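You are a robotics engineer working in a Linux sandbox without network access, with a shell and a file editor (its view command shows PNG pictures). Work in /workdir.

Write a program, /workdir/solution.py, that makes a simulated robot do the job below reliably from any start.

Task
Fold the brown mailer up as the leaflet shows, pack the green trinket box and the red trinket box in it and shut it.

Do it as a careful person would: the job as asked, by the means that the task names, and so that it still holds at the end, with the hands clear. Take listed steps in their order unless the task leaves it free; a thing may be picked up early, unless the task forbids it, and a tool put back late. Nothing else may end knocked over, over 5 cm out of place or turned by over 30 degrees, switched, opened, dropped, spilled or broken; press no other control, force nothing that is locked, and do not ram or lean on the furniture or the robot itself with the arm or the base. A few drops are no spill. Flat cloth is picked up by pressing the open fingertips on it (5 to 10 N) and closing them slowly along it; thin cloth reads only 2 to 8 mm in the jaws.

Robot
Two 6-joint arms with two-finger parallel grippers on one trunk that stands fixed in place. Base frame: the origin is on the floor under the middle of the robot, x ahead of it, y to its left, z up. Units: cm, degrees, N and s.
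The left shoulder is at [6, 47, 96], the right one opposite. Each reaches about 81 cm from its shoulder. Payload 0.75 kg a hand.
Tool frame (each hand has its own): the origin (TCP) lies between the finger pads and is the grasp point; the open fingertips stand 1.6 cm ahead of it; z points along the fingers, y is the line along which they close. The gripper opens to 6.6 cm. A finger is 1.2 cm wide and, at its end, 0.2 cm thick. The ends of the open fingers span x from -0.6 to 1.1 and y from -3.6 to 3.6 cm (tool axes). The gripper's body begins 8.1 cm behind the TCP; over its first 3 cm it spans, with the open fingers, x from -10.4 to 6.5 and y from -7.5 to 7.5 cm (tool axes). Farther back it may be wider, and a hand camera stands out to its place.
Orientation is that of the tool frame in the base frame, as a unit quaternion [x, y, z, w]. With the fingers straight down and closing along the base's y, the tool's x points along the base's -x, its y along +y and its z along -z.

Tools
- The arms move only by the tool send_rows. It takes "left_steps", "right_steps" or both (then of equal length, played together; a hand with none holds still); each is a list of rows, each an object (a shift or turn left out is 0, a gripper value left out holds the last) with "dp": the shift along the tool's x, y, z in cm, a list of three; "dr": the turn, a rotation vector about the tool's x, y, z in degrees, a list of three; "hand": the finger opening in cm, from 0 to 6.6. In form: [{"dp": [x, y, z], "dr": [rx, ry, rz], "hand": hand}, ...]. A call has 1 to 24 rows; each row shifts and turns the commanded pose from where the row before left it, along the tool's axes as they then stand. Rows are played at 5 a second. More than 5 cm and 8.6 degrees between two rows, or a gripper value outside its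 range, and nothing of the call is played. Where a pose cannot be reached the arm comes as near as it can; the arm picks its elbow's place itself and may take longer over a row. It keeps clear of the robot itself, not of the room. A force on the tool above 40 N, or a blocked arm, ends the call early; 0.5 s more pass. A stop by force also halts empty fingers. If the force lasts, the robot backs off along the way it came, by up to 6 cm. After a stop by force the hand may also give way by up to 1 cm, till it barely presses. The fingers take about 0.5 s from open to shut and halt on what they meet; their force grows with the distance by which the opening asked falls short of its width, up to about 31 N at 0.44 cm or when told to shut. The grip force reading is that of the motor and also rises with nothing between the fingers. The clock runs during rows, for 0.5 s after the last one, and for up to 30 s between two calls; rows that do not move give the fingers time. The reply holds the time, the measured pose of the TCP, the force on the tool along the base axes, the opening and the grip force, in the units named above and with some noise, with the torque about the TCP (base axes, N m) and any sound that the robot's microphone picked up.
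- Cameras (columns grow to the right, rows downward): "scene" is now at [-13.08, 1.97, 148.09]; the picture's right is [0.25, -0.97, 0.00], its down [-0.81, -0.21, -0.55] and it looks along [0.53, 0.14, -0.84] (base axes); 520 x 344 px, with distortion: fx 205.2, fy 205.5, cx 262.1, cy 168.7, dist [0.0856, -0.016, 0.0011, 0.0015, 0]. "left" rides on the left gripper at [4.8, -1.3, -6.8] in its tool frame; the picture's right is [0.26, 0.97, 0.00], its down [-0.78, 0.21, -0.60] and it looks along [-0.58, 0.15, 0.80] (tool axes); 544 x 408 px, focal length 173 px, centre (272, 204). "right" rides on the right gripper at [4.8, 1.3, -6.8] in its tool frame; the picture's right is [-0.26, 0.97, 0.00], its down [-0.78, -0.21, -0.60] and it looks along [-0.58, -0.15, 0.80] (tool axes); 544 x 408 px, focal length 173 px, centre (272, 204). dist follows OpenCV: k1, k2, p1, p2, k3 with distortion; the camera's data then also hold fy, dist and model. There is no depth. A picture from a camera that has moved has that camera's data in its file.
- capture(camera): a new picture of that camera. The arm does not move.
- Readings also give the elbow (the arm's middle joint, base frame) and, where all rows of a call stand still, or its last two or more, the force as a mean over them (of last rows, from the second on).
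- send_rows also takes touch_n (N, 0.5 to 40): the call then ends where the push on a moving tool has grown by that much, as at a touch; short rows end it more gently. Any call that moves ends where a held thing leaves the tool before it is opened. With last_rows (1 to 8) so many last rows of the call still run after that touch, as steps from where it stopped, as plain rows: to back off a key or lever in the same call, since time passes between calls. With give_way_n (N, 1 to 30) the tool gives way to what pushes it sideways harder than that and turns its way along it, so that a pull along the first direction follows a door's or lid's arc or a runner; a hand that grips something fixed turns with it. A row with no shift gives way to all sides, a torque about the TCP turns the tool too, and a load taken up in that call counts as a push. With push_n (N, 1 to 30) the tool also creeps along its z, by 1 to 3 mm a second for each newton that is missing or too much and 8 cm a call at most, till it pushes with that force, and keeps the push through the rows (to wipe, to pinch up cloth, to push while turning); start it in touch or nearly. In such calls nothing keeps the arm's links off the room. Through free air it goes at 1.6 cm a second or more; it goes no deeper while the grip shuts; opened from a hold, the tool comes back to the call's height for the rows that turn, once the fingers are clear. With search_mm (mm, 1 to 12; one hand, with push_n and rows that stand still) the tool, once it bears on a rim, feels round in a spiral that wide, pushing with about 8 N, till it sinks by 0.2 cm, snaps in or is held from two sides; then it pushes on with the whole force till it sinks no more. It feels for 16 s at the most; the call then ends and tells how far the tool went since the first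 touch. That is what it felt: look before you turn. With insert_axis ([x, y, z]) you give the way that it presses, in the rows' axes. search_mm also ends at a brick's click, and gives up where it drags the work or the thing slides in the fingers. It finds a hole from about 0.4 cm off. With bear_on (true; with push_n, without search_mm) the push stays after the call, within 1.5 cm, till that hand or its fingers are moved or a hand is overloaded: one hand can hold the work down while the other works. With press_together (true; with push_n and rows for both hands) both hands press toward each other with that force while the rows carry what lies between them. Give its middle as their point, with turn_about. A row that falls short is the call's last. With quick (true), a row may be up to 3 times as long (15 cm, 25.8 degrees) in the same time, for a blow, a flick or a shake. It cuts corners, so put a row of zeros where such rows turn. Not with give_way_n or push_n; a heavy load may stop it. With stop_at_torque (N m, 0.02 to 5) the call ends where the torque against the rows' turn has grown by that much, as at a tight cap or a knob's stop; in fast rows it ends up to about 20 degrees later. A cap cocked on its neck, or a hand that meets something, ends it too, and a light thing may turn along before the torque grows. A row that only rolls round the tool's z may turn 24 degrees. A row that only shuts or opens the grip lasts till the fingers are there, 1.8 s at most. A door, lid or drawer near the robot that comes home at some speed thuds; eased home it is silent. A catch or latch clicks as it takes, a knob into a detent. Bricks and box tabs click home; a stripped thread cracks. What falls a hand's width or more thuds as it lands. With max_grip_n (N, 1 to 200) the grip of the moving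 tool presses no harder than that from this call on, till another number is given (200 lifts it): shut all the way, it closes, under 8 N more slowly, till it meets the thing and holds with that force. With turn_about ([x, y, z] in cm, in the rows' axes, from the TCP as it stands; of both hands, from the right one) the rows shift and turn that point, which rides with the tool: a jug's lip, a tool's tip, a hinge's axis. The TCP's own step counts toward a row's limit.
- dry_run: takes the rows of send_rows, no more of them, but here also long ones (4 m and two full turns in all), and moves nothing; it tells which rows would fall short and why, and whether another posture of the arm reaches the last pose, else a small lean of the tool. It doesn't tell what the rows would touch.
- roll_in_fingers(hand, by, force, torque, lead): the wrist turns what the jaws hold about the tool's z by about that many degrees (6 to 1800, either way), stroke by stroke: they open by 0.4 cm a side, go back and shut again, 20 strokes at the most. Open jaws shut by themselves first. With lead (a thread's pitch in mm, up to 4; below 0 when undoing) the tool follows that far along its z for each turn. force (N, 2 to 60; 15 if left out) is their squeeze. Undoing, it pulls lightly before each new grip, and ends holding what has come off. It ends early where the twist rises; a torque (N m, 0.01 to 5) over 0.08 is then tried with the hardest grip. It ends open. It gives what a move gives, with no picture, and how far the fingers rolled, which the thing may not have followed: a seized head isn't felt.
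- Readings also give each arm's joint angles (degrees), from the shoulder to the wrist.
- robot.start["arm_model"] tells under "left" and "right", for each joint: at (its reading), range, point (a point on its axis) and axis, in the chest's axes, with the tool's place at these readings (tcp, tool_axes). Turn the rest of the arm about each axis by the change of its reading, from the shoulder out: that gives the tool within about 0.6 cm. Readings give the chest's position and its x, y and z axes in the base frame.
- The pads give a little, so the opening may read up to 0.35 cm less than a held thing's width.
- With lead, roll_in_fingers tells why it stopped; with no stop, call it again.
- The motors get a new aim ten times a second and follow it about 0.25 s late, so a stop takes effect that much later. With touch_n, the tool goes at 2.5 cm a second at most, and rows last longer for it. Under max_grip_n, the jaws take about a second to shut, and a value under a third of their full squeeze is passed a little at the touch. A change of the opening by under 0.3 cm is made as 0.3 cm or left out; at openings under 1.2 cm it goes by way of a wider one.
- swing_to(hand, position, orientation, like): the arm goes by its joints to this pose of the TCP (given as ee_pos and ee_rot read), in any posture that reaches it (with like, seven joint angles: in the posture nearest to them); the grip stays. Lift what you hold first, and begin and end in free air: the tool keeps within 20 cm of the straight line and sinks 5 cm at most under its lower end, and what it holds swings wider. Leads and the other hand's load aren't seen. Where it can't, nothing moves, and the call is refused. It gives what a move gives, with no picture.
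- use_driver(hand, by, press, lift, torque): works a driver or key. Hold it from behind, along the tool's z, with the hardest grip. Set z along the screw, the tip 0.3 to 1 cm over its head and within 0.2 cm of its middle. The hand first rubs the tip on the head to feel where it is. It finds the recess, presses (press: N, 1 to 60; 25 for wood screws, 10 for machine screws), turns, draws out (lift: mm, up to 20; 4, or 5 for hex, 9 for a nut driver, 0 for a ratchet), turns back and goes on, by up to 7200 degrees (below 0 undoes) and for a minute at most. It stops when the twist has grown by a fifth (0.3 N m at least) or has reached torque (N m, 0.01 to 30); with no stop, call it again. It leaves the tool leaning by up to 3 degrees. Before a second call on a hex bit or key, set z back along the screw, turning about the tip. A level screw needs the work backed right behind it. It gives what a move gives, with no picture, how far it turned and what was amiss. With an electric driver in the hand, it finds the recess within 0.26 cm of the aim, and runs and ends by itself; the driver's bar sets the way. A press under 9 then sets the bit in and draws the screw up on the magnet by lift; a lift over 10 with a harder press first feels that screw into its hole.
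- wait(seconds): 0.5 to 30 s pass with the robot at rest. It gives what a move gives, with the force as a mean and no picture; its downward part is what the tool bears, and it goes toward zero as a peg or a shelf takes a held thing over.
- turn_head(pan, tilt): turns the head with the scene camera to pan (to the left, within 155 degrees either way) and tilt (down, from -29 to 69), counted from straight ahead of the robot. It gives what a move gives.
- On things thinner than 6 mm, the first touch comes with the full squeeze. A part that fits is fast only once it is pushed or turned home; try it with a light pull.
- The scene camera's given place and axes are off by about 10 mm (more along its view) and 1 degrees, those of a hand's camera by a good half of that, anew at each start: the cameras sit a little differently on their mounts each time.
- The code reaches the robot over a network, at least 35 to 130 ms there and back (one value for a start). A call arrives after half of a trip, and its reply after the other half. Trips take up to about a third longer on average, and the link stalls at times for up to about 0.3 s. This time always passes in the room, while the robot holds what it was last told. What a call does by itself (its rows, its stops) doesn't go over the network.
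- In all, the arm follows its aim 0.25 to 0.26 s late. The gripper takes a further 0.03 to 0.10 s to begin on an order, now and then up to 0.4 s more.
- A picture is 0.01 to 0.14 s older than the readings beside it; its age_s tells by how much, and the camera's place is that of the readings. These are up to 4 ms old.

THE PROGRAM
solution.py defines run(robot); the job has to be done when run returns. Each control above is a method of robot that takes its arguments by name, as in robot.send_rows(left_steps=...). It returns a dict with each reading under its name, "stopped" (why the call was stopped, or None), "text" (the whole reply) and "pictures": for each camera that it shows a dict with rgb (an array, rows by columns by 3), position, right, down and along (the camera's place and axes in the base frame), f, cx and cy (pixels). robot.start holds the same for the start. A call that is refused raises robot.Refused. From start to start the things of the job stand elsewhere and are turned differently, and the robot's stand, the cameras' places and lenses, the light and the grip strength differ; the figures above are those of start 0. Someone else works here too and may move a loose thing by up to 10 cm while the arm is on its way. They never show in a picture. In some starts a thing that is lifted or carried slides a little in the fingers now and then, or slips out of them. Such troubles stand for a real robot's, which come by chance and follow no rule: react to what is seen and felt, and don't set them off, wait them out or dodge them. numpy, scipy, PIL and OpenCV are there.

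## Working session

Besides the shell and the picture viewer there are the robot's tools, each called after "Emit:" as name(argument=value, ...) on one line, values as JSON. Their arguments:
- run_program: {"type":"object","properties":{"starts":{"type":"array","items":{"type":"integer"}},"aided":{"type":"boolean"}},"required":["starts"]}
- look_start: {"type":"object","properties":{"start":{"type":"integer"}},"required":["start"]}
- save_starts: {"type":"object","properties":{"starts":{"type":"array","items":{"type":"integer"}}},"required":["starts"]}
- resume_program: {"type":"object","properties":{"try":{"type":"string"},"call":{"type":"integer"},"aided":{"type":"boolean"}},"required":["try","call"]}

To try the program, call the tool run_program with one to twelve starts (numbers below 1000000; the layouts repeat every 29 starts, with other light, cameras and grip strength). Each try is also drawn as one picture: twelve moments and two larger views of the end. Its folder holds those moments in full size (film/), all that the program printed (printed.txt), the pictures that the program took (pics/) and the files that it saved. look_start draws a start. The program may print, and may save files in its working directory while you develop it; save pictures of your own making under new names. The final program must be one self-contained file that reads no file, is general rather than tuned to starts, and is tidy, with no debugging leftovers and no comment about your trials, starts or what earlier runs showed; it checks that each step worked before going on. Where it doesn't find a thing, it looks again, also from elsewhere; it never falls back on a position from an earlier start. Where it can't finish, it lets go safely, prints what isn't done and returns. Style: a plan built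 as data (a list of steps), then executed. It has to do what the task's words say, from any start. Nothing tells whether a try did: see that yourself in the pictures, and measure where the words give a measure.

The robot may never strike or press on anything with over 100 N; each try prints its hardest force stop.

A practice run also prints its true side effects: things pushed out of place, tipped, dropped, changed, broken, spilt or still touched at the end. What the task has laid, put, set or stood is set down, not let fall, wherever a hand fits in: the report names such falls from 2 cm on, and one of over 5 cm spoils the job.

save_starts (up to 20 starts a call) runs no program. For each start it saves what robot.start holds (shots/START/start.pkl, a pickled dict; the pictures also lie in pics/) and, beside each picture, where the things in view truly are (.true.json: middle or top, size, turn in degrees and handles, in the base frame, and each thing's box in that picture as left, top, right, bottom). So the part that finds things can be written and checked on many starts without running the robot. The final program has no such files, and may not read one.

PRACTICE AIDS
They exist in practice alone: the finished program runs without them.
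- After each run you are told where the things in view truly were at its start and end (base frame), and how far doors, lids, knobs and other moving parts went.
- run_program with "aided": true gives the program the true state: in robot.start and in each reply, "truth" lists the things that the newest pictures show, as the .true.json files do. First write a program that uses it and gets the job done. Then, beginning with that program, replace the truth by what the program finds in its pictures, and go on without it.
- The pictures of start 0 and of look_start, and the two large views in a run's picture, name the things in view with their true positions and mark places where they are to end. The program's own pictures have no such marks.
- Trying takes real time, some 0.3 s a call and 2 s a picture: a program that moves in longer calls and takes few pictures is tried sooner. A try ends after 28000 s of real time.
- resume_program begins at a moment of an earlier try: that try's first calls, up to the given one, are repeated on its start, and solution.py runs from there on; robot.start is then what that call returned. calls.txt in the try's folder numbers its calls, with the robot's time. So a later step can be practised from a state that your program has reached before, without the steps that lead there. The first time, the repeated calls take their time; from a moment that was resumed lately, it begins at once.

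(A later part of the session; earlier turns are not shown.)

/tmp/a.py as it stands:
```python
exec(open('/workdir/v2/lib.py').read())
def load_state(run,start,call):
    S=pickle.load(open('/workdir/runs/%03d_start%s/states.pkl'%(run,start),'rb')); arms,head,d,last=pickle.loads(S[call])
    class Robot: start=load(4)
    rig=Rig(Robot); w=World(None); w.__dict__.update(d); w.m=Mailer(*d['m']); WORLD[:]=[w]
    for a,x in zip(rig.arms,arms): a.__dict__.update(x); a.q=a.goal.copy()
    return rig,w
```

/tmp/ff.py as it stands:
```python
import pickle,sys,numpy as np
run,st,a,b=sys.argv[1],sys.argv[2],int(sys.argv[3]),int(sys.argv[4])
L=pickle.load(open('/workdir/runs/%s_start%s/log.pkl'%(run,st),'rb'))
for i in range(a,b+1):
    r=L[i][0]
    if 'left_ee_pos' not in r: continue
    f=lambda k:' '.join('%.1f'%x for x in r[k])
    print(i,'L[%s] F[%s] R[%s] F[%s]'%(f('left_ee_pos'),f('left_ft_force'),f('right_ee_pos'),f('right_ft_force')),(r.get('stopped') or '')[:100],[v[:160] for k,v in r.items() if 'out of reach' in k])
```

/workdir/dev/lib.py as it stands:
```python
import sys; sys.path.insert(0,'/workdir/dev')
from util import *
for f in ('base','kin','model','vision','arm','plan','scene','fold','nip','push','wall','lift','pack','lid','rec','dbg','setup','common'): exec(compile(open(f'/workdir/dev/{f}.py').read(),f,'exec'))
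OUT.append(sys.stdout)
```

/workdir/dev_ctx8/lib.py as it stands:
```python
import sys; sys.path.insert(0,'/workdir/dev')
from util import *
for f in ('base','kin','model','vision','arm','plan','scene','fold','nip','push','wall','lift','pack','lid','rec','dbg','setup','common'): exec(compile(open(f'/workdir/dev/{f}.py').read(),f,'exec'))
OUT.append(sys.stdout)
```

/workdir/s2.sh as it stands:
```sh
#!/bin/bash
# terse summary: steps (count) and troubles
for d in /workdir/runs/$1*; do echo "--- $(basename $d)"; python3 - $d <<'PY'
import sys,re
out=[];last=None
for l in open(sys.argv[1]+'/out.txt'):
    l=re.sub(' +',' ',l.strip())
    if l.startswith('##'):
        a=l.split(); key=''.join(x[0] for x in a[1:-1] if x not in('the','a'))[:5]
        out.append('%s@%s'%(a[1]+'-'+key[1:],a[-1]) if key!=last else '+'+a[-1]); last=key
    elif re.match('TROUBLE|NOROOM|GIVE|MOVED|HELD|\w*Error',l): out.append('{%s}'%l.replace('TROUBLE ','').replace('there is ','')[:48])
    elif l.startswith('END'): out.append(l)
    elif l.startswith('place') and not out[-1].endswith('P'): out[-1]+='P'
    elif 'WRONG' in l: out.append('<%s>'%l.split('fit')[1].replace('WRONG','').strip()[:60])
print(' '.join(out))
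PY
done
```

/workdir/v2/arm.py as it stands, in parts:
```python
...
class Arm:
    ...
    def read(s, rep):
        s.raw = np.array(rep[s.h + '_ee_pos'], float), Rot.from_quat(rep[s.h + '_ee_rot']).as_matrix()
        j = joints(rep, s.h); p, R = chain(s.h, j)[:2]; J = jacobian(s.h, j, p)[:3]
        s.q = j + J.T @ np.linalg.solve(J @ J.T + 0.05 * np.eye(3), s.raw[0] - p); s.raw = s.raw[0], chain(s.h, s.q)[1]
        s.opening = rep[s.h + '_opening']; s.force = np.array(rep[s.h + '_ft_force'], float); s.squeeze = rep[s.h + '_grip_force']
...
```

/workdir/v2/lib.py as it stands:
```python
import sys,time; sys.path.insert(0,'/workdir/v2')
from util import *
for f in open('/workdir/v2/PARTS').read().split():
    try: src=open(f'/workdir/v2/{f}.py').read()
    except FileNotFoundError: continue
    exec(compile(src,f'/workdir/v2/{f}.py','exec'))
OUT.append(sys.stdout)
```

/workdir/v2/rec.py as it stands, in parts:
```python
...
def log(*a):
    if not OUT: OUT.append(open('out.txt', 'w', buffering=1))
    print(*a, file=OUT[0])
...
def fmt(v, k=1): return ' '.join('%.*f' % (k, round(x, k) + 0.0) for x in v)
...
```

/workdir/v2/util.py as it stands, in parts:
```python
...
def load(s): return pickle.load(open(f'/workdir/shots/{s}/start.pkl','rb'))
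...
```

```bash
cd /workdir; cp -r v2 v2_062; for s in 2 3 20; do echo "--- $s"; awk '/^## tuck the lid/{p++} p>=1&&p<=2' runs/062_start$s/out.txt | sed 's/  */ /g; s/^ f x//' | cut -c1-170 ; done
```

```text
--- 2
## tuck the lid in 946
 plan left cost 0.6 gap 1.00 z[0.3 -0.1 -0.9] x[-0.9 0.0 -0.3] 
[0 0 0] l958 [0.0 6.1 18.7] e[0 1 -1] F[7 7 0] o4.6 g0 L=1
[0 0 0] l959 [0.1 3.8 18.3] e[1 0 2] F[6 7 1] o4.6 g0 L=8 T=42 |37.1 1.7 -84
[-1 0 0] l960 [0.1 2.8 17.5] e[1 1 1] F[6 5 2] o4.6 g0 L=10 T=54
[-1 -1 0] l961 [0.1 2.0 16.6] e[1 0 1] F[7 4 4] o4.6 g0 L=13 T=66
[-1 -1 0] l962 [0.1 1.8 16.0] e[1 2 3] F[7 3 5] o4.6 g1 T=77
[-1 -1 -1] l963 [0.1 1.8 14.7] e[1 1 -3] F[2 0 6] o4.6 g1 L=15 T=99
[-1 -1 0] l964 [0.1 2.1 14.5] e[1 1 1] F[2 -1 6] o4.6 g1 T=107
[0 0 0] l965 [-0.1 2.0 13.5] e[-1 3 0] F[-3 -4 4] o3.6 g3 L=11 T=121
STOP stopped in row 2 (left hand): the held thing left the tool; the commanded pose i []
[0 -1 0] l967 [0.1 0.5 13.4] e[1 2 7] F[1 2 -1] o3.6 g2 L=10 T=127 |35.6 1.2 -83
[0 0 -1] l968 [0.5 -0.5 13.2] e[5 5 15] F[4 3 3] o3.6 g1 L=15 |35.5 0.9 -84
[0 0 -1] l969 [0.6 -1.2 12.4] e[6 6 18] F[3 3 3] o3.6 g1 L=21 T=131
 glance | fit -0.1 -0.2 -0.3 [11, 174, 150] L+17 T-13 WRONG
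 seen L 38 T 118
[0 0 0] l973 [-0.1 0.4 11.2] e[7 8 17] F[1 2 3] o3.6 g2 L=28 T=135
[-1 -1 -2] l974 [-0.1 -0.2 10.0] e[8 6 15] F[1 1 5] o3.6 g3 L=37
[-1 -1 -2] l975 [0.0 -0.6 9.2] e[8 5 16] F[0 1 5] o3.6 g2 L=45 T=137
[-1 -1 -2] l976 [0.0 -0.8 8.5] e[9 4 16] F[0 -1 4] o3.6 g3 L=50
[-1 -1 -2] l977 [-0.1 -0.8 8.6] e[7 8 16] F[-1 1 2] o4.5 g4 L=47 T=128
[-1 -1 -2] l978 [-0.2 -1.0 9.1] e[6 14 18] F[-3 0 10] o5.7 g8 L=40 T=112 |35.3 0.9 -83
[-1 -1 -2] l979 [-0.3 -1.4 9.4] e[6 14 17] F[-4 0 8] o6.2 g4 L=34 |34.2 0.8 -82
[-1 -1 -2] l980 [-0.1 -1.4 8.6] e[7 16 20] F[-1 3 10] o6.2 g4 L=37 T=121 |34.0 0.7 -81
[-1 -1 -2] l981 [0.0 -1.3 7.8] e[8 18 23] F[-2 3 12] o6.2 g4 L=42 T=129 |33.7 0.6 -81
 press l982 [0.0 -1.3 7.6] e[9 18 21] F[-2 3 16] o6.2 g5 L=43 T=131
 mis [49, 12, 26] 3
 => B=90 F=90 lbe=90 lfe=90 li=90 lw=90 lo=90 lt=89 L=18 rbe=90 rfe=90 ri=90 rw=90 ro=90 rt=89 T=64 |32.4 2.1 -96 | fit 0.0 0.1 -1.0 [162, 209, 249] T-4 
## tuck the lid in 990
 NOROOM there is no room for the hand
 mis [26, 18, 12] 3
 => B=90 F=90 lbe=90 lfe=90 li=90 lw=90 lo=90 lt=89 L=18 rbe=90 rfe=90 ri=90 rw=90 ro=90 rt=89 T=64 |32.4 2.1 -96 | fit -0.1 0.0 0.2 [168, 182, 253] T-4 
--- 3
## tuck the lid in 990
 plan left cost 0.7 gap 1.00 z[0.3 -0.2 -0.9] x[-0.9 -0.1 -0.3] 
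[0 0 0] l1002 [0.1 5.9 18.5] e[1 0 1] F[7 7 1] o4.6 g0 
[-1 0 0] l1003 [0.2 3.7 18.1] e[2 -1 2] F[7 7 2] o4.6 g0 L=8 T=42 |38.1 1.3 -84
[-1 0 0] l1004 [0.1 2.4 17.2] e[1 -1 2] F[8 6 2] o4.6 g0 L=11 T=53
[-1 0 -1] l1005 [0.1 1.8 16.3] e[1 0 1] F[6 4 3] o4.6 g0 L=13 T=68
[-1 0 -1] l1006 [0.0 1.6 15.5] e[0 1 1] F[7 3 4] o4.6 g2 T=82
[-1 0 -1] l1007 [-0.1 1.7 14.4] e[-1 1 -3] F[-1 -2 5] o4.6 g1 L=15 T=103
[-1 -1 0] l1008 [-0.4 1.9 13.5] e[-4 0 -6] F[-4 -5 4] o4.6 g1 L=12 T=117 |38.2 1.5 -84
STOP stopped in row 2 (left hand): the held thing left the tool; the commanded pose i []
[0 0 0] l1010 [-0.3 2.0 13.3] e[-3 4 -3] F[-2 -1 4] o3.5 g2 L=8 T=130 |37.8 1.3 -84
[0 -1 1] l1011 [0.3 0.0 12.9] e[3 -2 2] F[6 4 1] o3.5 g2 L=11 T=133 |36.3 0.6 -85
[-1 -1 0] l1012 [0.3 -0.6 12.5] e[3 3 8] F[5 3 2] o3.5 g2 L=16 T=135
[-1 -1 -1] l1013 [0.4 -1.5 11.4] e[4 4 8] F[4 3 4] o3.5 g2 L=24 T=138
 glance | fit 0.2 0.0 0.4 [5, 101, 142] L+12 T-13 WRONG
 seen L 36 T 125
[0 0 0] l1017 [-0.3 0.3 10.5] e[4 6 10] F[2 2 3] o3.5 g3 L=31
[-1 -1 -1] l1018 [-0.3 -0.6 8.9] e[4 2 4] F[1 2 5] o2.8 g5 L=45 T=151 |35.7 0.5 -84
[-2 -1 -1] l1019 [-0.3 -0.7 8.2] e[4 3 6] F[1 2 7] o3.6 g7 T=139 |35.6 0.5 -83
[-2 -1 -1] l1020 [-0.3 -0.9 7.5] e[5 3 7] F[-1 0 7] o3.7 g4 L=52
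[-1 -1 -1] l1021 [-0.4 -0.5 8.5] e[3 11 15] F[-1 1 7] o4.7 g8 L=30 T=95 |35.0 0.5 -84
[-1 -1 -2] l1022 [-0.4 -0.7 8.6] e[3 16 12] F[-3 1 13] o5.8 g8 L=26 T=85
[-1 -1 -1] l1023 [-0.6 -2.1 8.1] e[1 7 4] F[-4 0 6] o6.2 g5 L=17 T=100 |32.6 0.2 -84
[-1 -1 -1] l1024 [-0.3 -1.9 8.1] e[4 11 15] F[-4 1 20] o6.0 g15 T=102 |32.7 0.1 -83
[-1 -1 -2] l1025 [0.0 -1.5 8.0] e[7 16 25] F[-8 -1 24] o6.5 g6 L=26 T=95 |32.9 -0.1 -83 t7
 press l1026 [0.1 -1.3 8.0] e[8 18 24] F[-5 1 26] o6.5 g12 L=30 |32.9 -0.1 -83 t10
STOP stopped in row 5 (left hand): the held thing left the tool; the commanded pose i []
 mis [10, 16, 71] 3
 => B=90 F=90 lbe=90 lfe=90 li=91 lw=91 lo=90 lt=88 L=19 rbe=90 rfe=90 ri=91 rw=89 ro=90 rt=88 T=66 |31.5 8.7 -82 | fit 0.2 -0.1 0.0 [1, 35, 29] B-5 L+8 T-12 ro-25 rt-82 
## roll the right inner wall over the ears 1034
 here 19.5
 place 36.0 2.0 -86.0 20.0
 place 37.5 3.5 -86.0 20.0
 place 37.5 0.5 -86.0 20.0
 place 36.0 2.0 -74.0 20.0
 place 36.0 2.0 -98.0 20.0
 place 34.5 3.5 -86.0 20.0
 place 36.0 5.0 -86.0 20.0
 place 34.5 0.5 -86.0 20.0
 place 37.5 3.5 -74.0 20.0
 place 37.5 3.5 -98.0 20.0
 place 39.0 2.0 -86.0 20.0
 place 36.0 -1.0 -86.0 20.0
 NOROOM there is no room for both hands
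 mis [23, 24, 19] 3
 => B=90 F=90 lbe=90 lfe=90 li=91 lw=91 lo=90 lt=88 L=19 rbe=90 rfe=90 ri=91 rw=89 ro=90 rt=88 T=66 |31.5 8.7 -82 | fit -0.2 0.1 0.1 [229, 196, 209] T-8 
## tuck the lid in 1041
 here 59.5
 place 37.5 2.0 -86.0 0.1
 TROUBLE the mailer cannot be slid
 mis [21, 26, 20] 3
 => B=90 F=90 lbe=90 lfe=90 li=91 lw=91 lo=90 lt=88 L=19 rbe=90 rfe=90 ri=91 rw=89 ro=90 rt=88 T=66 |31.5 8.7 -82 | fit 0.1 0.0 0.2 [229, 150, 225] T-5 
--- 20
## tuck the lid in 1011
 plan left cost 0.3 gap 1.00 z[0.2 -0.3 -1.0] x[-1.0 0.0 -0.2] 
[0 0 0] l1022 [0.0 5.7 18.5] e[0 2 1] F[9 4 1] o4.6 g0 L=1
[0 0 0] l1023 [-0.1 3.5 17.7] e[-1 3 1] F[8 4 1] o4.6 g0 L=10 T=41
[0 0 0] l1024 [-0.1 2.3 16.8] e[-1 3 1] F[7 3 2] o4.6 g1 L=13 T=52
[1 -1 -1] l1025 [-0.2 1.6 15.9] e[-2 2 0] F[7 3 3] o4.6 g0 L=16 T=65
[1 -1 -1] l1026 [-0.2 1.2 15.1] e[-2 0 0] F[3 -1 6] o4.7 g2 L=18 T=76
[1 0 -1] l1027 [-0.2 1.2 14.4] e[-2 -1 0] F[-4 -2 7] o4.7 g1 T=88
[1 0 -1] l1028 [-0.1 1.6 13.9] e[-1 2 1] F[-3 -3 6] o4.7 g1 T=99 |37.6 1.5 -70
[0 0 0] l1029 [-0.1 1.2 13.4] e[-1 0 1] F[4 2 4] o3.6 g4 L=23 T=107 |37.9 1.5 -71
STOP stopped in row 1 (left hand): the held thing left the tool; the commanded pose i []
[1 0 0] l1031 [-0.1 0.0 12.8] e[-1 1 3] F[6 2 1] o3.5 g3 L=31 T=104
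[1 0 -1] l1032 [-0.2 -1.3 11.7] e[-2 0 4] F[6 2 2] o3.5 g4 L=40 T=101
[1 0 -1] l1033 [-0.2 -2.4 10.4] e[-2 -3 1] F[3 -1 3] o3.5 g2 L=51 T=98
 glance | fit -0.1 0.0 0.3 [97, 152, 163] 
 seen L 51 T 99
STOP stopped in row 2 (left hand): the held thing left the tool; the commanded pose i []
[0 0 0] l1038 [-0.2 -3.4 9.7] e[-1 -3 6] F[1 0 4] o3.1 g0 L=60 T=74 |38.8 1.8 -70
[1 0 -1] l1039 [-0.2 -3.7 8.5] e[-1 -2 3] F[1 1 3] o3.0 g0 L=67 T=70 |39.0 1.9 -71
[1 0 -1] l1040 [0.0 -3.9 7.6] e[1 -1 4] F[0 0 3] o3.0 g0 L=72 T=68 |39.2 1.9 -70
[1 0 -2] l1041 [0.0 -4.1 6.9] e[0 -1 5] F[-1 1 2] o3.1 g1 L=76 T=66
[1 0 -2] l1042 [-0.3 -4.5 6.8] e[-3 -1 1] F[2 0 -1] o4.6 g0 T=58 |39.4 1.9 -70
[1 0 -1] l1043 [-0.4 -5.0 7.0] e[-4 1 0] F[0 0 -2] o5.6 g0 
[2 0 -1] l1044 [-0.5 -5.5 7.4] e[-5 0 1] F[-5 0 1] o6.2 g0 L=78 |39.1 2.1 -70
[2 0 -1] l1045 [-0.2 -5.6 6.7] e[-2 1 5] F[-1 1 4] o6.2 g0 L=82 |39.1 2.0 -69
[2 0 -1] l1046 [-0.1 -5.7 6.1] e[-1 1 9] F[0 1 8] o6.2 g0 L=86 T=44
 press l1047 [-0.1 -5.7 6.0] e[-1 1 8] F[-2 0 13] o6.2 g1 T=38
 => B=91 F=91 lbe=90 lfe=90 li=89 lw=90 lo=90 lt=90 L=50 rbe=90 rfe=90 ri=89 rw=90 ro=90 rt=90 T=45 |38.4 2.0 -69 | fit -0.1 0.0 0.0 [206, 250, 218] 
## tuck the lid in 1054
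 plan left cost 0.0 gap 1.00 z[0.0 0.3 -0.9] x[-1.0 0.0 0.0] 
[0 0 0] l1065 [0.3 -4.1 13.0] e[3 0 2] F[-1 0 1] o4.6 g0 
[-1 0 0] l1066 [0.0 -3.9 11.8] e[0 5 1] F[1 1 2] o4.6 g0 L=54 T=55
[-1 -1 0] l1067 [0.0 -3.6 11.1] e[0 5 1] F[0 0 3] o4.6 g0 L=57 T=57 |38.9 2.3 -69
[-1 -1 0] l1068 [-0.2 -2.8 10.3] e[-2 10 -1] F[-2 0 2] o4.6 g1 L=61 |39.9 2.7 -70
[-1 -1 0] l1069 [-0.3 -1.9 10.1] e[-3 14 1] F[1 -1 2] o4.6 g1 |40.8 3.2 -69
[0 -1 0] l1070 [-0.2 -1.6 9.6] e[-2 12 0] F[1 -1 1] o4.6 g0 L=64 T=59 |41.2 3.3 -69
[0 0 0] l1071 [-0.1 -2.2 9.0] e[-1 4 0] F[0 1 2] o3.6 g0 L=66 |41.5 3.5 -69
[0 -1 0] l1072 [-0.1 -3.0 8.9] e[-1 -3 -1] F[-6 1 0] o3.6 g0 |40.9 3.2 -69
[1 0 0] l1073 [-0.1 -2.9 8.9] e[-1 -2 -1] F[-4 -1 1] o3.6 g0 
[1 0 0] l1074 [0.0 -2.7 9.0] e[0 -1 0] F[-4 1 1] o3.6 g0 
 glance | fit -2.1 -1.0 0.2 [17, 19, 50] L-6 T+51 WRONG
 seen L 59 T 109
[0 0 0] l1078 [0.1 -3.2 9.0] e[0 -1 0] F[1 0 0] o3.6 g0 
[0 0 0] l1079 [0.2 -3.5 8.3] e[1 -1 0] F[2 1 2] o3.6 g1 L=70
[-1 0 0] l1080 [0.0 -3.7 7.2] e[-1 0 -1] F[-2 0 1] o3.6 g1 L=74
[0 0 0] l1081 [0.0 -3.8 6.4] e[-1 1 -1] F[-6 1 2] o3.6 g0 L=78
[0 0 1] l1082 [0.0 -4.4 6.4] e[0 0 -4] F[1 0 -1] o4.7 g0 |41.1 3.2 -69
[-1 0 2] l1083 [0.0 -5.1 6.8] e[-1 1 -2] F[1 0 -2] o5.6 g0 
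[0 0 2] l1084 [0.0 -5.5 7.3] e[0 0 -1] F[-6 0 1] o6.2 g1 |40.9 3.1 -70
[0 0 2] l1085 [0.2 -5.6 6.4] e[2 2 1] F[0 1 3] o6.2 g0 L=84 |40.9 3.0 -69
[-1 0 2] l1086 [0.3 -5.6 6.0] e[2 2 7] F[-3 1 10] o6.2 g0 L=86 T=42
 press l1087 [0.3 -5.6 5.9] e[2 2 6] F[-1 1 18] o6.2 g0 T=31
 mis [9, 0, 0] 2
 => B=91 F=91 lbe=90 lfe=90 li=89 lw=90 lo=90 lt=90 L=52 rbe=90 rfe=90 ri=89 rw=90 ro=90 rt=90 T=45 |40.7 2.9 -69 | fit 0.0 0.0 -0.4 [227, 254, 206] 
```

```bash
cd /workdir; python3 - <<'E'
import pickle,numpy as np,glob
seen=set()
for d in sorted(glob.glob('/workdir/runs/06[12]_*')):
    L=pickle.load(open(d+'/log.pkl','rb'))
    for i,(r,_) in enumerate(L):
        s=r.get('stopped')
        if s:
            print(d[-11:],i,s[:45])
            k=s[30:60]
            if k not in seen: seen.add(k); print('   ',s, [x for x in r if x not in L[2][0]])
E
python3 /tmp/ff.py 062 2 964 970 | cut -c1-120; python3 /tmp/ff.py 062 3 1007 1012 | cut -c1-120
```

```text
061_start14 162 stopped in row 11 (left hand): the force on t
    stopped in row 11 (left hand): the force on the tool passed its limit at 40 N (the readings are from after the stop); the commanded pose is now the measured one ['stops so far', 'stopped in row 11 (left hand)']
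061_start17 658 stopped in row 1 (left hand): the held thing 
    stopped in row 1 (left hand): the held thing left the tool; the commanded pose is now the measured one ["left joints allow a turn about the tool's z of", 'stopped in row 1 (left hand)']
061_start20 132 stopped in row 2 (left hand): the force on th
    stopped in row 2 (left hand): the force on the tool passed its limit at 40 N (the readings are from after the stop); the commanded pose is now the measured one ["left joints allow a turn about the tool's z of", 'stops so far', 'stopped in row 2 (left hand)']
061_start20 229 stopped in row 4 (left hand): the force on th
061_start23 236 stopped in row 10 (left hand): the force on t
061_start23 766 stopped in row 1 (left hand): the held thing 
/061_start3 1003 stopped in row 1 (left hand): the held thing 
/061_start3 1005 stopped in row 2 (left hand): the held thing 
/061_start8 706 stopped in row 2 (left hand): the held thing 
/062_start0 280 stopped in row 2 (right hand): the force on t
/062_start0 670 stopped in row 1 (left hand): the held thing 
/062_start0 672 stopped in row 2 (left hand): the held thing 
/062_start0 902 stopped in row 2 (left hand): the held thing 
062_start11 643 stopped in row 1 (left hand): the held thing 
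062_start12 677 stopped in row 1 (left hand): the held thing 
062_start12 679 stopped in row 2 (left hand): the held thing 
062_start18 498 stopped in row 2 (right hand): the held thing
    stopped in row 2 (right hand): the held thing left the tool; the commanded pose is now the measured one ["left joints allow a turn about the tool's z of", 'stopped in row 2 (right hand)']
062_start18 500 stopped in row 2 (right hand): the held thing
062_start18 688 stopped in row 1 (left hand): the held thing 
/062_start2 966 stopped in row 2 (left hand): the held thing 
062_start20 787 stopped in row 2 (left hand): the held thing 
062_start20 1030 stopped in row 1 (left hand): the held thing 
062_start20 1037 stopped in row 2 (left hand): the held thing 
062_start22 750 stopped in row 1 (left hand): the held thing 
062_start25 774 stopped in row 1 (left hand): the held thing 
062_start25 776 stopped in row 1 (left hand): the held thing 
062_start26 292 stopped in row 2 (right hand): the force on t
062_start26 701 stopped in row 1 (left hand): the held thing 
/062_start3 564 stopped in row 2 (right hand): the held thing
/062_start3 566 stopped in row 2 (right hand): the held thing
/062_start3 781 stopped in row 1 (left hand): the held thing 
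/062_start3 1009 stopped in row 2 (left hand): the held thing 
/062_start3 1027 stopped in row 5 (left hand): the held thing 
/062_start6 604 stopped in row 1 (right hand): the held thing
/062_start6 785 stopped in row 1 (left hand): the held thing 
964 L[39.9 2.3 90.5] F[-0.7 -1.8 5.6] R[30.5 -35.8 107.1] F[1.6 1.3 0.1]  []
965 L[40.1 2.5 89.6] F[-3.9 2.6 4.3] R[30.5 -35.8 107.1] F[1.7 1.1 0.6]  []
966 L[38.3 2.1 88.8] F[0.2 1.2 1.4] R[30.5 -35.8 107.1] F[1.1 -0.4 -0.6] stopped in row 2 (left hand): the held thing le
967 L[38.4 2.1 89.4] F[1.8 -1.0 -1.2] R[30.3 -35.8 107.6] F[2.6 -0.2 1.1]  []
968 L[37.2 1.7 89.0] F[3.6 -3.9 2.7] R[30.2 -35.8 107.7] F[2.5 1.4 1.5]  []
969 L[36.3 1.7 88.1] F[3.2 -2.7 2.6] R[30.2 -35.8 107.7] F[3.2 0.5 1.9]  []
1007 L[40.5 1.5 89.5] F[-2.4 0.6 5.3] R[30.4 -36.9 106.5] F[1.0 1.1 0.5]  []
1008 L[40.6 1.8 88.5] F[-5.2 3.2 3.8] R[30.4 -36.9 106.5] F[1.4 0.4 0.2]  []
1009 L[40.8 1.9 88.3] F[-2.6 2.5 0.3] R[30.4 -36.9 106.5] F[1.2 0.7 0.1] stopped in row 2 (left hand): the held thing le
1010 L[40.8 1.8 88.3] F[-1.5 2.0 4.4] R[30.3 -36.9 106.5] F[-1.1 -1.2 -2.8]  []
1011 L[38.6 0.8 88.3] F[4.5 -5.4 0.7] R[30.3 -36.9 106.5] F[-1.3 -1.3 -2.4]  []
1012 L[37.5 0.5 88.2] F[3.8 -4.2 2.4] R[30.3 -36.9 106.5] F[-0.8 -1.5 -1.8]  []
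```

```bash
cd /workdir; awk '/^## tuck the lid/{p++} p>=3' runs/062_start20/out.txt | sed 's/  */ /g' | grep -v "^ f x\|^ place" | sed 's/B=9. F=9. lbe.*lt=.. //; s/rbe.*rt=.. //' | cut -c1-170 | head -60; ./s2.sh 062 2>/dev/null | cut -c1-900
```

```text
## tuck the lid in 1094
 plan right cost 0.0 gap 1.00 z[0.0 0.4 -0.9] x[1.0 0.0 0.0] 
 glance | fit -2.2 -1.0 -0.4 [41, 28, 50] L-8 T+48 WRONG
 seen L 60 T 106
 press r1129 [-0.1 -5.4 6.0] e[0 3 7] F[2 -2 20] o6.1 g0 L=87 T=29
 mis [18, 0, 1] 2
 => L=53 T=45 |43.4 3.5 -68 | fit 0.0 0.0 -0.3 [226, 250, 202] T-6 
## tuck the lid in 1135
 plan left cost 0.2 gap 1.00 z[0.3 0.4 -0.9] x[-0.9 0.1 -0.3] 
 glance | fit -2.1 -0.6 1.2 [10, 0, 56] L-8 T+45 WRONG
 seen L 61 T 103
 press l1170 [-0.2 -7.0 4.7] e[-6 -5 -8] F[1 0 1] o6.2 g0 L=72 T=62
 mis [54, 0, 0] 3
 => L=53 T=58 |49.4 5.5 -74 | fit 0.0 0.0 1.0 [288, 252, 202] 
## tuck the lid in 1176
 plan left cost 0.0 gap 0.94 z[0.0 0.4 -0.9] x[-1.0 0.0 0.0] 
 glance | fit -1.7 -0.5 -1.2 [41, 0, 41] L-6 T+48 WRONG
 seen L 62 T 105
 press l1207 [0.0 -7.1 4.1] e[-5 -4 -12] F[1 0 2] o6.2 g0 L=79 T=61
 mis [146, 0, 0] 3
 => L=53 T=58 |55.1 7.6 -75 | fit 0.1 -0.1 -0.4 [270, 281, 167] T-3 
 mis [111, 0, 0] 3
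 => L=53 T=58 |55.1 7.6 -75 | fit 0.0 0.1 0.0 [301, 251, 131] T-5 
 mis [49, 5, 0] 3
 => L=53 T=58 |55.1 7.6 -75 | fit 0.0 0.0 -0.2 [202, 167, 180] 
## tuck the lid in 1224
 plan left cost 0.1 gap 0.86 z[0.2 0.4 -0.9] x[-1.0 0.1 -0.2] 
 glance | fit -2.0 -1.1 1.9 [30, 0, 14] L-7 T+58 WRONG
 seen L 63 T 116
 press l1254 [-0.5 -6.9 3.6] e[-4 -7 -17] F[-4 -3 2] o6.2 g0 T=63
 mis [173, 3, 0] 3
 => L=49 T=58 |60.5 9.2 -78 | fit -0.1 0.0 -0.1 [314, 244, 201] T-5 
 mis [249, 6, 0] 3
 => L=49 T=58 |60.5 9.2 -78 | fit 0.0 0.0 0.0 [292, 234, 158] T-6 
 => L=49 T=58 |60.5 9.2 -78 | fit 0.0 0.0 0.1 [206, 221, 200] 
## tuck the lid in 1270
 plan left cost 0.7 gap 0.87 z[0.3 0.3 -0.9] x[-0.9 0.1 -0.3] 
 glance | fit -2.1 -0.6 8.8 [11, 0, 44] L-6 T+54 WRONG
 seen L 59 T 111
 press l1302 [-0.7 -5.8 6.1] e[0 4 6] F[-5 -1 17] o6.2 g0 L=87 T=34
 mis [131, 1, 0] 3
 => L=53 T=45 |63.5 9.8 -81 | fit 0.0 -0.1 -0.1 [271, 246, 138] 
 mis [237, 2, 0] 3
 => L=53 T=45 |63.5 9.8 -81 | fit 0.0 0.1 -0.1 [275, 226, 129] 
 => L=53 T=45 |63.5 9.8 -81 | fit 0.1 -0.1 0.0 [202, 262, 145] 
## tuck the lid in 1320
 plan left cost 1.2 gap 1.00 z[0.3 0.4 -0.9] x[0.9 -0.1 0.3] 
 glance | fit -2.6 -0.2 1.0 [22, 38, 20] L-8 T+55 WRONG
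 seen L 63 T 112
 press l1351 [0.6 -6.6 4.6] e[0 -6 -9] F[-3 -5 3] o6.2 g0 L=75 T=62 |69.1 10.3 -87
 => L=54 T=58 |69.4 10.3 -87 | fit 0.1 0.0 0.6 [302, 221, 184] T-5 
## tuck the lid in 1358
 NOROOM there is no room for the hand
 => L=54 T=58 |69.4 10.3 -87 | fit -0.1 -0.1 -0.1 [254, 245, 190] 
## tuck the lid in 1363
GIVE UP could not tuck the lid in
END calls 1364 real 2431 s cpu 435 s
--- 062_start0
draw-ba@53 lift-fwot@74P +99 raise-fw@138 lift-beah@179 crease-te@211 raise-bw@247 {stopped in row 2 (right hand): the force on the } fold-rbei@290P +306 fold-rfei@341 fold-lfei@384 lift-rsfo@429 raise-row@463 roll-riwo@500 press-rwh@557 lift-lsfo@571 raise-low@605 roll-liwo@643 press-lwh@693 pack-ftb@706 pack-stb@736 fold-llw@776 fold-rlw@815 fold-tf@856 tuck-li@883 put-bb@925 END calls 948 real 1721 s cpu 221 s
--- 062_start11
draw-ba@54 lift-fwot@76P +99 raise-fw@136 lift-beah@174 crease-te@206 raise-bw@241 fold-rbei@279P +296 fold-rfei@329 fold-lfei@371 lift-rsfo@411 raise-row@445 roll-riwo@483 press-rwh@539 lift-lsfo@553 raise-low@589 roll-liwo@622 press-lwh@667 pack-ftb@679 pack-stb@715 fold-llw@749 fold-rlw@788 fold-tf@825 tuck-li@854 <0.0 0.1 0.0 [110, 125, 161] T-15 ri+4> put-bb@889 END calls 912 real 1521 s cpu 206 s
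--- 062_start12
draw-ba@55 lift-fwot@79P +104 raise-fw@144 lift-beah@188 crease-te@221 raise-bw@253 fold-rbei@298P +317 fold-rfei@351 fold-lfei@391 lift-rsfo@433 raise-row@467 roll-riwo@508 press-rwh@566 lift-lsfo@581 raise-low@616 roll-liwo@654 press-lwh@702 pack-ftb@718 pack-stb@754 fold-llw@793 fold-rlw@835 fold-tf@875 tuck-li@903 <0.1 -0.2 -0.9 [45, 136, 162] B-3 L+4 T-22 ri+4> put-bb@943 END calls 963 real 1795 s cpu 209 s
--- 062_start16
draw-ba@54 lift-fwot@74P +106 raise-fw@144 lift-beah@185 crease-te@219 raise-bw@256 fold-rbei@297P +316 fold-rfei@351 fold-lfei@393 lift-rsfo@435 <-0.1 0.0 -0.6 [290, 251, 305] lfe-19> fold-lfei@470 <0.2 -0.3 1.0 [272, 34, 211] lfe-19> raise-row@506 roll-riwo@541 press-rwh@597 lift-lsfo@614 raise-low@650 roll-liwo@685 press-lwh@728 pack-ftb@743 pack-stb@776 fold-llw@814 fold-rlw@854 fold-tf@894 tuck-li@923 put-bb@966 END calls 989 real 1725 s cpu 228 s
--- 062_start18
draw-ba@53 lift-fwot@75 raise-fw@111 lift-beah@154 crease-te@187 raise-bw@219 fold-rbei@262P +280 fold-rfei@313 fold-lfei@359 lift-rsfo@400 raise-row@435 roll-riwo@464 press-rwh@525 fold-lbei@539 lift-lsfo@570P +593 raise-low@629 roll-liwo@665 press-lwh@705 pack-ftb@721 pack-stb@756 fold-llw@791 fold-rlw@826 fold-tf@864 tuck-li@887 put-bb@928 END calls 947 real 1617 s cpu 230 s
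--- 062_start2
draw-ba@55 lift-fwot@79P +107 +140 +183 raise-fw@216 lift-beah@254 crease-te@291 raise-bw@326 fold-rbei@367 fold-rfei@403 fold-lfei@446 lift-rsfo@488 raise-row@525 roll-riwo@555 press-rwh@613 lift-lsfo@627P +645 raise-low@674 roll-liwo@712 press-lwh@755 pack-ftb@770 pack-stb@808 fold-llw@839 fold-rlw@882 fold-tf@922 tuck-li@946 <-0.1 -0.2 -0.3 [11, 174, 150] L+17 T-13> +990 {NOROOM no room for the hand} +998P {the mailer cannot be slid} +1003P {the mailer cannot be slid} +1008P {the mailer cannot be slid} +1014P {the mailer cannot be slid} +1020P {the mailer cannot be slid} +1025P {the mailer cannot be slid} +1030P {the mailer cannot be slid} +1035P {the mailer cannot be slid} +1040P {the mailer cannot be slid} +1045P {the mailer cannot be slid} +1050P {the mailer cannot be slid} +1055P {the mailer cannot be slid} +1060P {the mailer cannot be slid} +1065P {the mailer cannot be slid} +107
--- 062_start20
draw-ba@54 lift-fwot@73P +98 +137 +173 +206 raise-fw@242 lift-beah@291 crease-te@325 raise-bw@360 fold-rbei@397P +418 fold-rfei@451 fold-lfei@494 lift-rsfo@539 raise-row@575 roll-riwo@613 press-rwh@670 lift-lsfo@687 raise-low@727 roll-liwo@765 press-lwh@810 pack-ftb@824 pack-stb@860 fold-llw@897 fold-rlw@939 fold-tf@982 tuck-li@1011 +1054 <-2.1 -1.0 0.2 [17, 19, 50] L-6 T+51> +1094 <-2.2 -1.0 -0.4 [41, 28, 50] L-8 T+48> +1135 <-2.1 -0.6 1.2 [10, 0, 56] L-8 T+45> +1176 <-1.7 -0.5 -1.2 [41, 0, 41] L-6 T+48> +1224 <-2.0 -1.1 1.9 [30, 0, 14] L-7 T+58> +1270 <-2.1 -0.6 8.8 [11, 0, 44] L-6 T+54> +1320 <-2.6 -0.2 1.0 [22, 38, 20] L-8 T+55> +1358 {NOROOM no room for the hand} +1363 {GIVE UP could not tuck the lid in} END calls 1364 real 2431 s cpu 435 s
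--- 062_start22
draw-ba@54 lift-fwot@75P +105 +145 raise-fw@179 lift-beah@224 crease-te@256 raise-bw@301 fold-rbei@345P +363 fold-rfei@396 fold-lfei@438 lift-rsfo@478 raise-row@509 <0.1 0.3 0.2 [183, 267, 176] lfe-14> fold-lfei@544 <0.0 -0.3 -0.2 [174, 15, 180] lfe-14 rfe-4> roll-riwo@581 press-rwh@639 lift-lsfo@655 raise-low@694 roll-liwo@726 press-lwh@773 pack-ftb@786 pack-stb@821 fold-llw@857 fold-rlw@900 fold-tf@940 tuck-li@969 put-bb@1012 END calls 1032 real 1738 s cpu 218 s
--- 062_start25
draw-ba@53 lift-fwot@75P +102 +138 {the finger missed the edge} +174 raise-fw@206 lift-beah@246 crease-te@278 raise-bw@315 fold-rbei@358P +379 fold-rfei@416 fold-lfei@459 lift-rsfo@502 raise-row@536 <0.1 0.0 0.1 [195, 263, 225] lfe-13 ri+4> fold-lfei@570 <0.0 0.0 0.0 [149, 15, 154] lfe-13 ri+4> roll-riwo@611 press-rwh@665 lift-lsfo@679 raise-low@713 roll-liwo@746 press-lwh@800 pack-ftb@815 pack-stb@851 fold-llw@888 fold-rlw@929 fold-tf@971 tuck-li@1000 put-bb@1042 END calls 1065 real 1768 s cpu 242 s
--- 062_start26
draw-ba@54 lift-fwot@75P +103 raise-fw@140 lift-beah@186 crease-te@217 raise-bw@258 {stopped in row 2 (right hand): the force on the } fold-rbei@302P +324 fold-rfei@360 fold-lfei@400 lift-rsfo@442 <0.0 0.0 0.0 [182, 218, 188] lfe-24 rt-4> fold-lfei@478 <-0.1 0.0 -0.3 [132, 28, 194] lfe-24 rt-3> raise-row@514 roll-riwo@545 press-rwh@599 lift-lsfo@614 raise-low@645 roll-liwo@676 press-lwh@722 pack-ftb@736 pack-stb@773 fold-llw@809 fold-rlw@848 fold-tf@887 tuck-li@911 put-bb@948 END calls 967 real 1697 s cpu 231 s
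--- 062_start3
draw-ba@52 lift-fwot@75P +103 +139 raise-fw@175 lift-beah@214 crease-te@249 raise-bw@284 fold-rbei@325P +343 fold-rfei@380 fold-lfei@425 lift-rsfo@465 raise-row@499 roll-riwo@531 press-rwh@592 fold-lbei@609 lift-lsfo@644P +664 +697 raise-low@727 roll-liwo@759 press-lwh@802 pack-ftb@818 pack-stb@853 fold-llw@886 fold-rlw@924 fold-tf@963 tuck-li@990 <0.2 0.0 0.4 [5, 101, 142] L+12 T-13> <0.2 -0.1 0.0 [1, 35, 29] B-5 L+8 T-12 ro-25 rt-82 ri-89> roll-riwo@1034P {NOROOM no room for both hands} tuck-li@1041P {the mailer cannot be slid} +1050P {the mailer cannot be slid} +1057P {the mailer cannot be slid} +1064P {the mailer cannot be slid} +1071P {the mailer cannot be slid} +1078P {the mailer cannot be slid} +1085P {the mailer cannot be slid} +1092P {the mailer cannot be slid} +1099P {the mailer cannot be slid} +1106P {the mailer cannot be slid} +1113P {the mailer cannot be slid} +1120P {the ma
--- 062_start6
draw-ba@54 lift-fwot@76P +102 +139 +171 raise-fw@208 lift-beah@247 crease-te@279 raise-bw@319 fold-rbei@364P +384 fold-rfei@418 fold-lfei@461 lift-rsfo@501 raise-row@537 roll-riwo@569 press-rwh@625 lift-lsfo@640P fold-lbei@661 lift-lsfo@693 raise-low@725 roll-liwo@759 press-lwh@802 pack-ftb@819 pack-stb@856 fold-llw@889 fold-rlw@931 fold-tf@974 tuck-li@999 put-bb@1037 END calls 1060 real 1866 s cpu 256 s
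```

```bash
cd /workdir; cat v2/track.py; sed -n '/^def check_still/,$p' v2/sight.py | head -50; python3 - <<'E'
exec(open('/tmp/a.py').read())
for run,st,c in ((62,20,1011),(62,2,946),(62,3,990),(61,1,1032),(62,0,883),(62,11,854),(62,12,903),(62,16,923),(62,18,887),(62,22,969)):
    rig,w=load_state(run,st,c); print(st,*['%s %.1f'%(n,w.m[n]) for n in ('B','F','L','T')],fmt(w.m.pos),fmt(w.m.R[:,2]*57.3))
E
```

```text
def box_corners(centre, axes, half): return centre + (half * np.array(list(itertools.product((-1, 1), repeat=3)))) @ axes.T
def blank_out(w, v):
    """Take no note of where the view shows a packed trinket box."""
    boxes = hull_mask(v, [box_corners(centre, axes, half + 0.4) for centre, axes, half in map(w.things.get, w.packed)])
    v.kind[..., 1:] *= 1 - boxes[..., None] * (w.m['L'] < 68)
def weigh_pixels(w, v):
    """What each pixel adds (in square cm) where the model covers it: less if it shows no card, more if it does and the table should lie behind."""
    point, normal = w.edge; angles = np.radians(np.arange(0, 360, 6)); ring = w.m.pos + 34 * np.c_[np.cos(angles), np.sin(angles), 0 * angles]
    ring -= np.minimum((ring - point) @ normal - 1, 0)[:, None] * normal; ahead = v.axes[:, 2]; level = ahead * [1, 1, 0]
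    ring -= np.minimum((ring - v.eye) @ ahead - 4, 0)[:, None] * level / max(level @ level, 0.05)
    table = hull_mask(v, [ring]) & ~hull_mask(v, [box_corners(centre, axes, half + 0.8) for name, (centre, axes, half) in w.things.items() if name != 'platform' and name not in w.packed])
    v.worth = (v.kind[..., 0] * table - v.kind[..., 1]) * np.float32((w.m.pos - v.eye) @ ahead / v.f[0]) ** 2
def agreement(m, views):
    """How well the mailer's area and contour match the views."""
    total, polygons = 0.0, corners(m)
    for v in views:
        _, u, n, behind = outline(v, m.frames()); trust = 1.0 if v.arm else 0.4
        total += trust * 0.7 * cv2.sumElems(v.worth * draw([v.project(P) for P in polygons], v.worth.shape))[0]
        if len(u):
            known = sample(v.kind, u + 2.5 * n)[:, :2].sum(1); known = np.where(behind, known, sample(v.kind, u - 2.5 * n)[:, :2].sum(1) * sample(v.kind, u + 2.5 * n)[:, 1] + sample(v.kind, u + 2.5 * n)[:, 0] * 0.5)
            total += trust * (edge_scores(v, u, n, behind, 2)[0].max(1) - 0.35 * np.minimum(known, 1)).sum()
    return total
RANGES = {'F': (0, 110, 5), 'B': (0, 94, 2), 'L': (0, 98, 2.5), 'T': (0, 125, 6), 'e': (-54, 94, 6), 'w': (-6, 94, 6), 'o': (0, 92, 4), 't': (0, 100, 6), 'i': (0, 180, 6)}
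def scan(m, name, views, likely):
    """The mailer with the angle of one crease, or the curl of a side flap, that matches the views best. likely: the angles expected, the likeliest first."""
    if name[-1] == 'o' and len(likely) > 1:
        flap = lambda outer, rolled: levelled(m.copy(**{name: outer, name[0] + 't': rolled, name[0] + 'i': 0}))
        shapes = [flap(90, 180)] + [flap(outer, rolled) for outer in range(0, 73, 9) for rolled in range(0, 45 + 3 * outer // 2, 15)]
    else: shapes = [m.copy(**{name: angle}) for angle in np.arange(*RANGES[name[-1]]) if len(likely) > 1 or abs(angle - m[name]) < 30]
    shapes = [m] + [shape for shape in shapes if corners(shape)[IDX[name]][:, 2].min() > TABLE_Z - 0.3]
    return max(shapes, key=lambda shape: agreement(shape, views) - min(abs(shape[name] - angle) + 8 * i for i, angle in enumerate(likely)) / 6)
def held_fast(m):
    """The creases that keep their angle because a side wall is rolled in, or the lid tucked in."""
    sides = [side for side in 'lr' if m[side + 'o'] > 75]
    return [side + part for side in sides for part in ('o', 't', 'i', 'fe', 'be')] + ['F'] * bool(sides) + ['lw', 'rw'] * int(m['L'] > 68)
def play_of(m):
    """How far each crease may have gone by itself: one that is still flat hardly moves."""
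    return {**{name: 2.5 if m[name] else 0.6 for name in NAMES}, **dict.fromkeys(held_fast(m), 0.01)}
def levelled(m):
    """The mailer standing level, with no crease bent the wrong way, those that are nearly flat quite so, and those that are held fast square."""
    angles = np.clip(m.ang, *np.transpose([(0, 0)] + [RANGES[name[-1]][:2] for name in NAMES[1:]])); m = Mailer(m.pos, Rz(m.yaw), angles * (abs(angles) > 2.5))
    for side in 'lr':
        rolled = m[side + 't'] + m[side + 'i']; m[side + 't'] = min(0.82 * rolled, 20 + 0.45 * rolled); m[side + 'i'] = rolled - m[side + 't']
    return m.copy(**dict.fromkeys(held_fast(m), 90))
def refit(m, views, doubt):
    """The mailer's place by the panels that have stayed as they were, then the angles of the others, then all together."""
    loose = LINEAGE[:, [IDX[name] for name in doubt if len(doubt[name]) > 1]].any(1)
    for v in views: v.eye, v.axes = v.eye0, v.axes0
    m = fit(m, views, play_of(m), (14, 9, 6, 4), (1.5, 5.0), skip=loose)[0]
    for name in sorted(doubt, key=lambda name: (name[-1] != 'o', IDX[name])):
        if name[-1] == 'o' or name not in held_fast(m): m = scan(m, name, views, doubt[name][::-1] if name[-1] not in 'ti' else (m[name],))
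    for ear in ('lfe', 'lbe', 'rfe', 'rbe'):
        if m[ear] > 55 and ear not in (*doubt, *held_fast(m)): m = scan(m, ear, views, (m[ear],))
    spread = {**play_of(m), **{name: 2.0 if name[-1] == 'i' else 6.0 for name in doubt if name not in held_fast(m)}}
    m = levelled(fit(m, views, spread, (5, 3, 3))[0])
    return agreement(m, views), mismatch(m, views), m, [(v.eye, v.axes) for v in views]
def mismatch(m, views):
    """The area (square cm) at which the mailer and the hands' views disagree."""
    wrong = 0.0
    for v in views:
        inside = draw([v.project(P) for P in corners(m)], v.worth.shape); rim = around(inside, 2) | around(1 - inside, 2)
        wrong += float((np.maximum(v.worth * (1 - 2.0 * inside), 0) * (1 - rim)).sum())
    return wrong
def track(w, views, doubt):
    """Fit the mailer to the views; if it doesn't match, search farther and doubt more. Returns whether it matches. doubt: {crease: (angle before, angle expected)}."""
    for v in views: weigh_pixels(w, v)
    found = [refit(w.m, views, doubt)]; unsure = {side + 'o': (50, 90) for side in 'lr' if rolled_in(w.m, side)}
    for start in (w.m, w.m.copy(**{name: angles[0] for name, angles in doubt.items()})):
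        if found[-1][1] < 45: break
        m = find_mailer(views, find_mailer(views, start, 14, range(-60, 61, 6))[1], 3, range(-6, 7, 2))[1]
        found.append(refit(m, views, {**{name: (m[name],) for name in NAMES[1:]}, **unsure, **doubt}))
    _, wrong, w.m, cameras = max(found, key=lambda fitted: fitted[0] - 15 * (fitted is not found[0]))
    for v, camera in zip(views, cameras): v.eye, v.axes = camera
    if wrong > 25 or len(found) > 1: log('    mis', [int(mismatch(w.m, [v])) for v in views], len(found))
    return wrong < 110
def check_still(rig, w):
    """See with the head's camera that the mailer lies where it was last seen."""
    views = [head_view(rig)]; here = find_mailer(views, w.m, 1, (-2, 0, 2))[0]; score, m = find_mailer(views, w.m, 12, range(-32, 33, 8))
    watched(rig, w, views, {}, 'still', lambda: None)
    if score > here + 0.1:
        log('  MOVED %.2f %.2f' % (here, score), fmt(m.pos - w.m.pos)); w.m = m; raise Moved('the mailer has moved')

def find_things(w, v):
    """The trinket boxes and their board, the leaflet and the table's edge, from the head's picture."""
    near = np.r_[w.m.pos[:2] + [20, -12], TABLE_Z + 2 * (BOARD[2] + TRINKET[2])]
    for name, reach in (('red', 34), ('green', 14)):
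        score, near, yaw = find_trinket(v, name, near, reach); w.things[name] = near - TRINKET[2] * UP, Rz(yaw), TRINKET; log(name, '%.2f' % score, fmt(near), yaw)
    w.things.pop('board', None); spot_board(w, v, w.things['red'][0], 14); w.edge = find_table_edge(v, w.m.pos); leaflet = find_leaflet(v, w.m.pos)
    if leaflet: w.things['leaflet'] = leaflet
def find_blank(rig, w):
    for pan, tilt in ((12, 52), (-15, 48), (40, 48)):
        rig.take(rig.robot.turn_head(pan=pan, tilt=tilt)); rig.head = None; v = head_view(rig)
        score, m = find_mailer([v], Mailer([40, 10, TABLE_Z + THICK / 2], np.eye(3)), 24, range(-180, 180, 4)); log('blank %.2f' % score, fmt(m.pos), m.yaw)
        if score > 1.0:
            w.m = m; find_things(w, v); return
    raise Trouble('the mailer is nowhere to be seen')
CALIBRATION_VIEWS = (10, 0, 0, 22), (35, -20, 60, 17), (20, 20, 110, 20), (40, 5, 10, 15), (25, 22, -60, 18), (15, -22, -110, 19)
def calibration_views(rig, w, a):
    """Pictures of the flat blank with the hand leaning and spun in several ways."""
    shots, s = [], SIGN[a.h]; stand_by(rig, w, rig.other(a), 4)
    for k, (lean, swing, spin, height) in enumerate(CALIBRATION_VIEWS):
        for higher, more in itertools.product((0, 4), range(0, 45, 5)):
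            R = stance(a.h, w.m.pos, lean + more, s * swing, s * spin); camera = R @ a.cam_R; toward = unit(unit(camera[:, 2] - 0.45 * camera[:, 1]) - UP)
            p = w.m.at('floor', 0, 3) + toward * (height + higher) / toward[2] - R @ (a.cam_p - TIP); q = a.solve(np.maximum(p, [30, -99, TABLE_Z + 9]), R)
            if allowed(q, -5) and w.room(Posture(a, q, 6.6), other=standing(rig.other(a))) > 3.5:
                travel(rig, w, a, q, (6.6, 4.0)[k % 2], 4); rig.settle(a, 0.3, 1); shots.append((a.opening, hand_view(rig, a))); break
    find_mount(a, shots)
    for opening, v in shots: v.hidden = finger_mask(a, v, opening); v.classify()
    return [v for _, v in shots]
def survey(rig, w):
    """Find the things, and learn from the flat blank where the hands and the cameras truly are."""
    for a in rig.arms[::-1]:
        q = a.q.copy(); inward_by = max(0, 15 - q[0]); q[[0, 5]] += inward_by; q[1] -= 1.5; rig.swing(a, q); stand_by(rig, w, a, 4)
    for _ in range(3):
        find_blank(rig, w); views = [v for a in rig.arms for v in calibration_views(rig, w, a)]; stand_by(rig, w, rig.right, 4); v = head_view(rig)
        score, again = find_mailer([v], w.m, 12, range(-40, 41, 2))
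        if np.linalg.norm(again.pos - w.m.pos) > 1.2 or abs(again.yaw - w.m.yaw) > 3: log('blank moved', fmt(again.pos), again.yaw); continue
        w.m, good = calibrate(rig, w.m, views); log('good', good)
        if min(good) >= 4:
            fit(w.m, [v], {}, (9, 6, 4, 3, 2), (1e-3, 1e-3), (1e-3, 1e-3), False); rig.head = v.eye, v.axes; log('head', fmt(v.eye - v.eye0), int(v.support)); find_things(w, v)
            for name in COLOURS[::-1]:
                with contextlib.suppress(Trouble): see_trinket(rig, w, name)
            return
    raise Trouble('the cameras and the arms do not agree')
20 B 92.4 F 90.0 L 0.0 T 34.9 37.2 1.9 74.0 0.0 0.0 57.3
2 B 90.7 F 90.0 L 0.0 T 39.3 37.6 1.6 74.1 0.0 0.0 57.3
3 B 90.9 F 90.0 L 0.0 T 40.5 38.2 1.8 74.1 0.0 0.0 57.3
1 B 90.8 F 90.0 L 0.0 T 39.5 38.1 8.7 74.1 0.0 0.0 57.3
0 B 91.9 F 90.0 L 0.0 T 36.9 36.6 2.2 74.2 0.0 0.0 57.3
11 B 90.6 F 90.0 L 0.0 T 39.0 36.9 4.0 74.1 0.0 0.0 57.3
12 B 90.5 F 90.0 L 0.0 T 40.1 37.8 3.8 74.1 0.0 0.0 57.3
16 B 90.8 F 90.0 L 0.0 T 39.6 35.7 1.6 74.1 0.0 0.0 57.3
18 B 90.4 F 90.0 L 0.0 T 38.9 38.6 3.2 74.1 0.0 0.0 57.3
22 B 91.6 F 90.0 L 0.0 T 36.5 39.0 4.7 74.1 0.0 0.0 57.3
```

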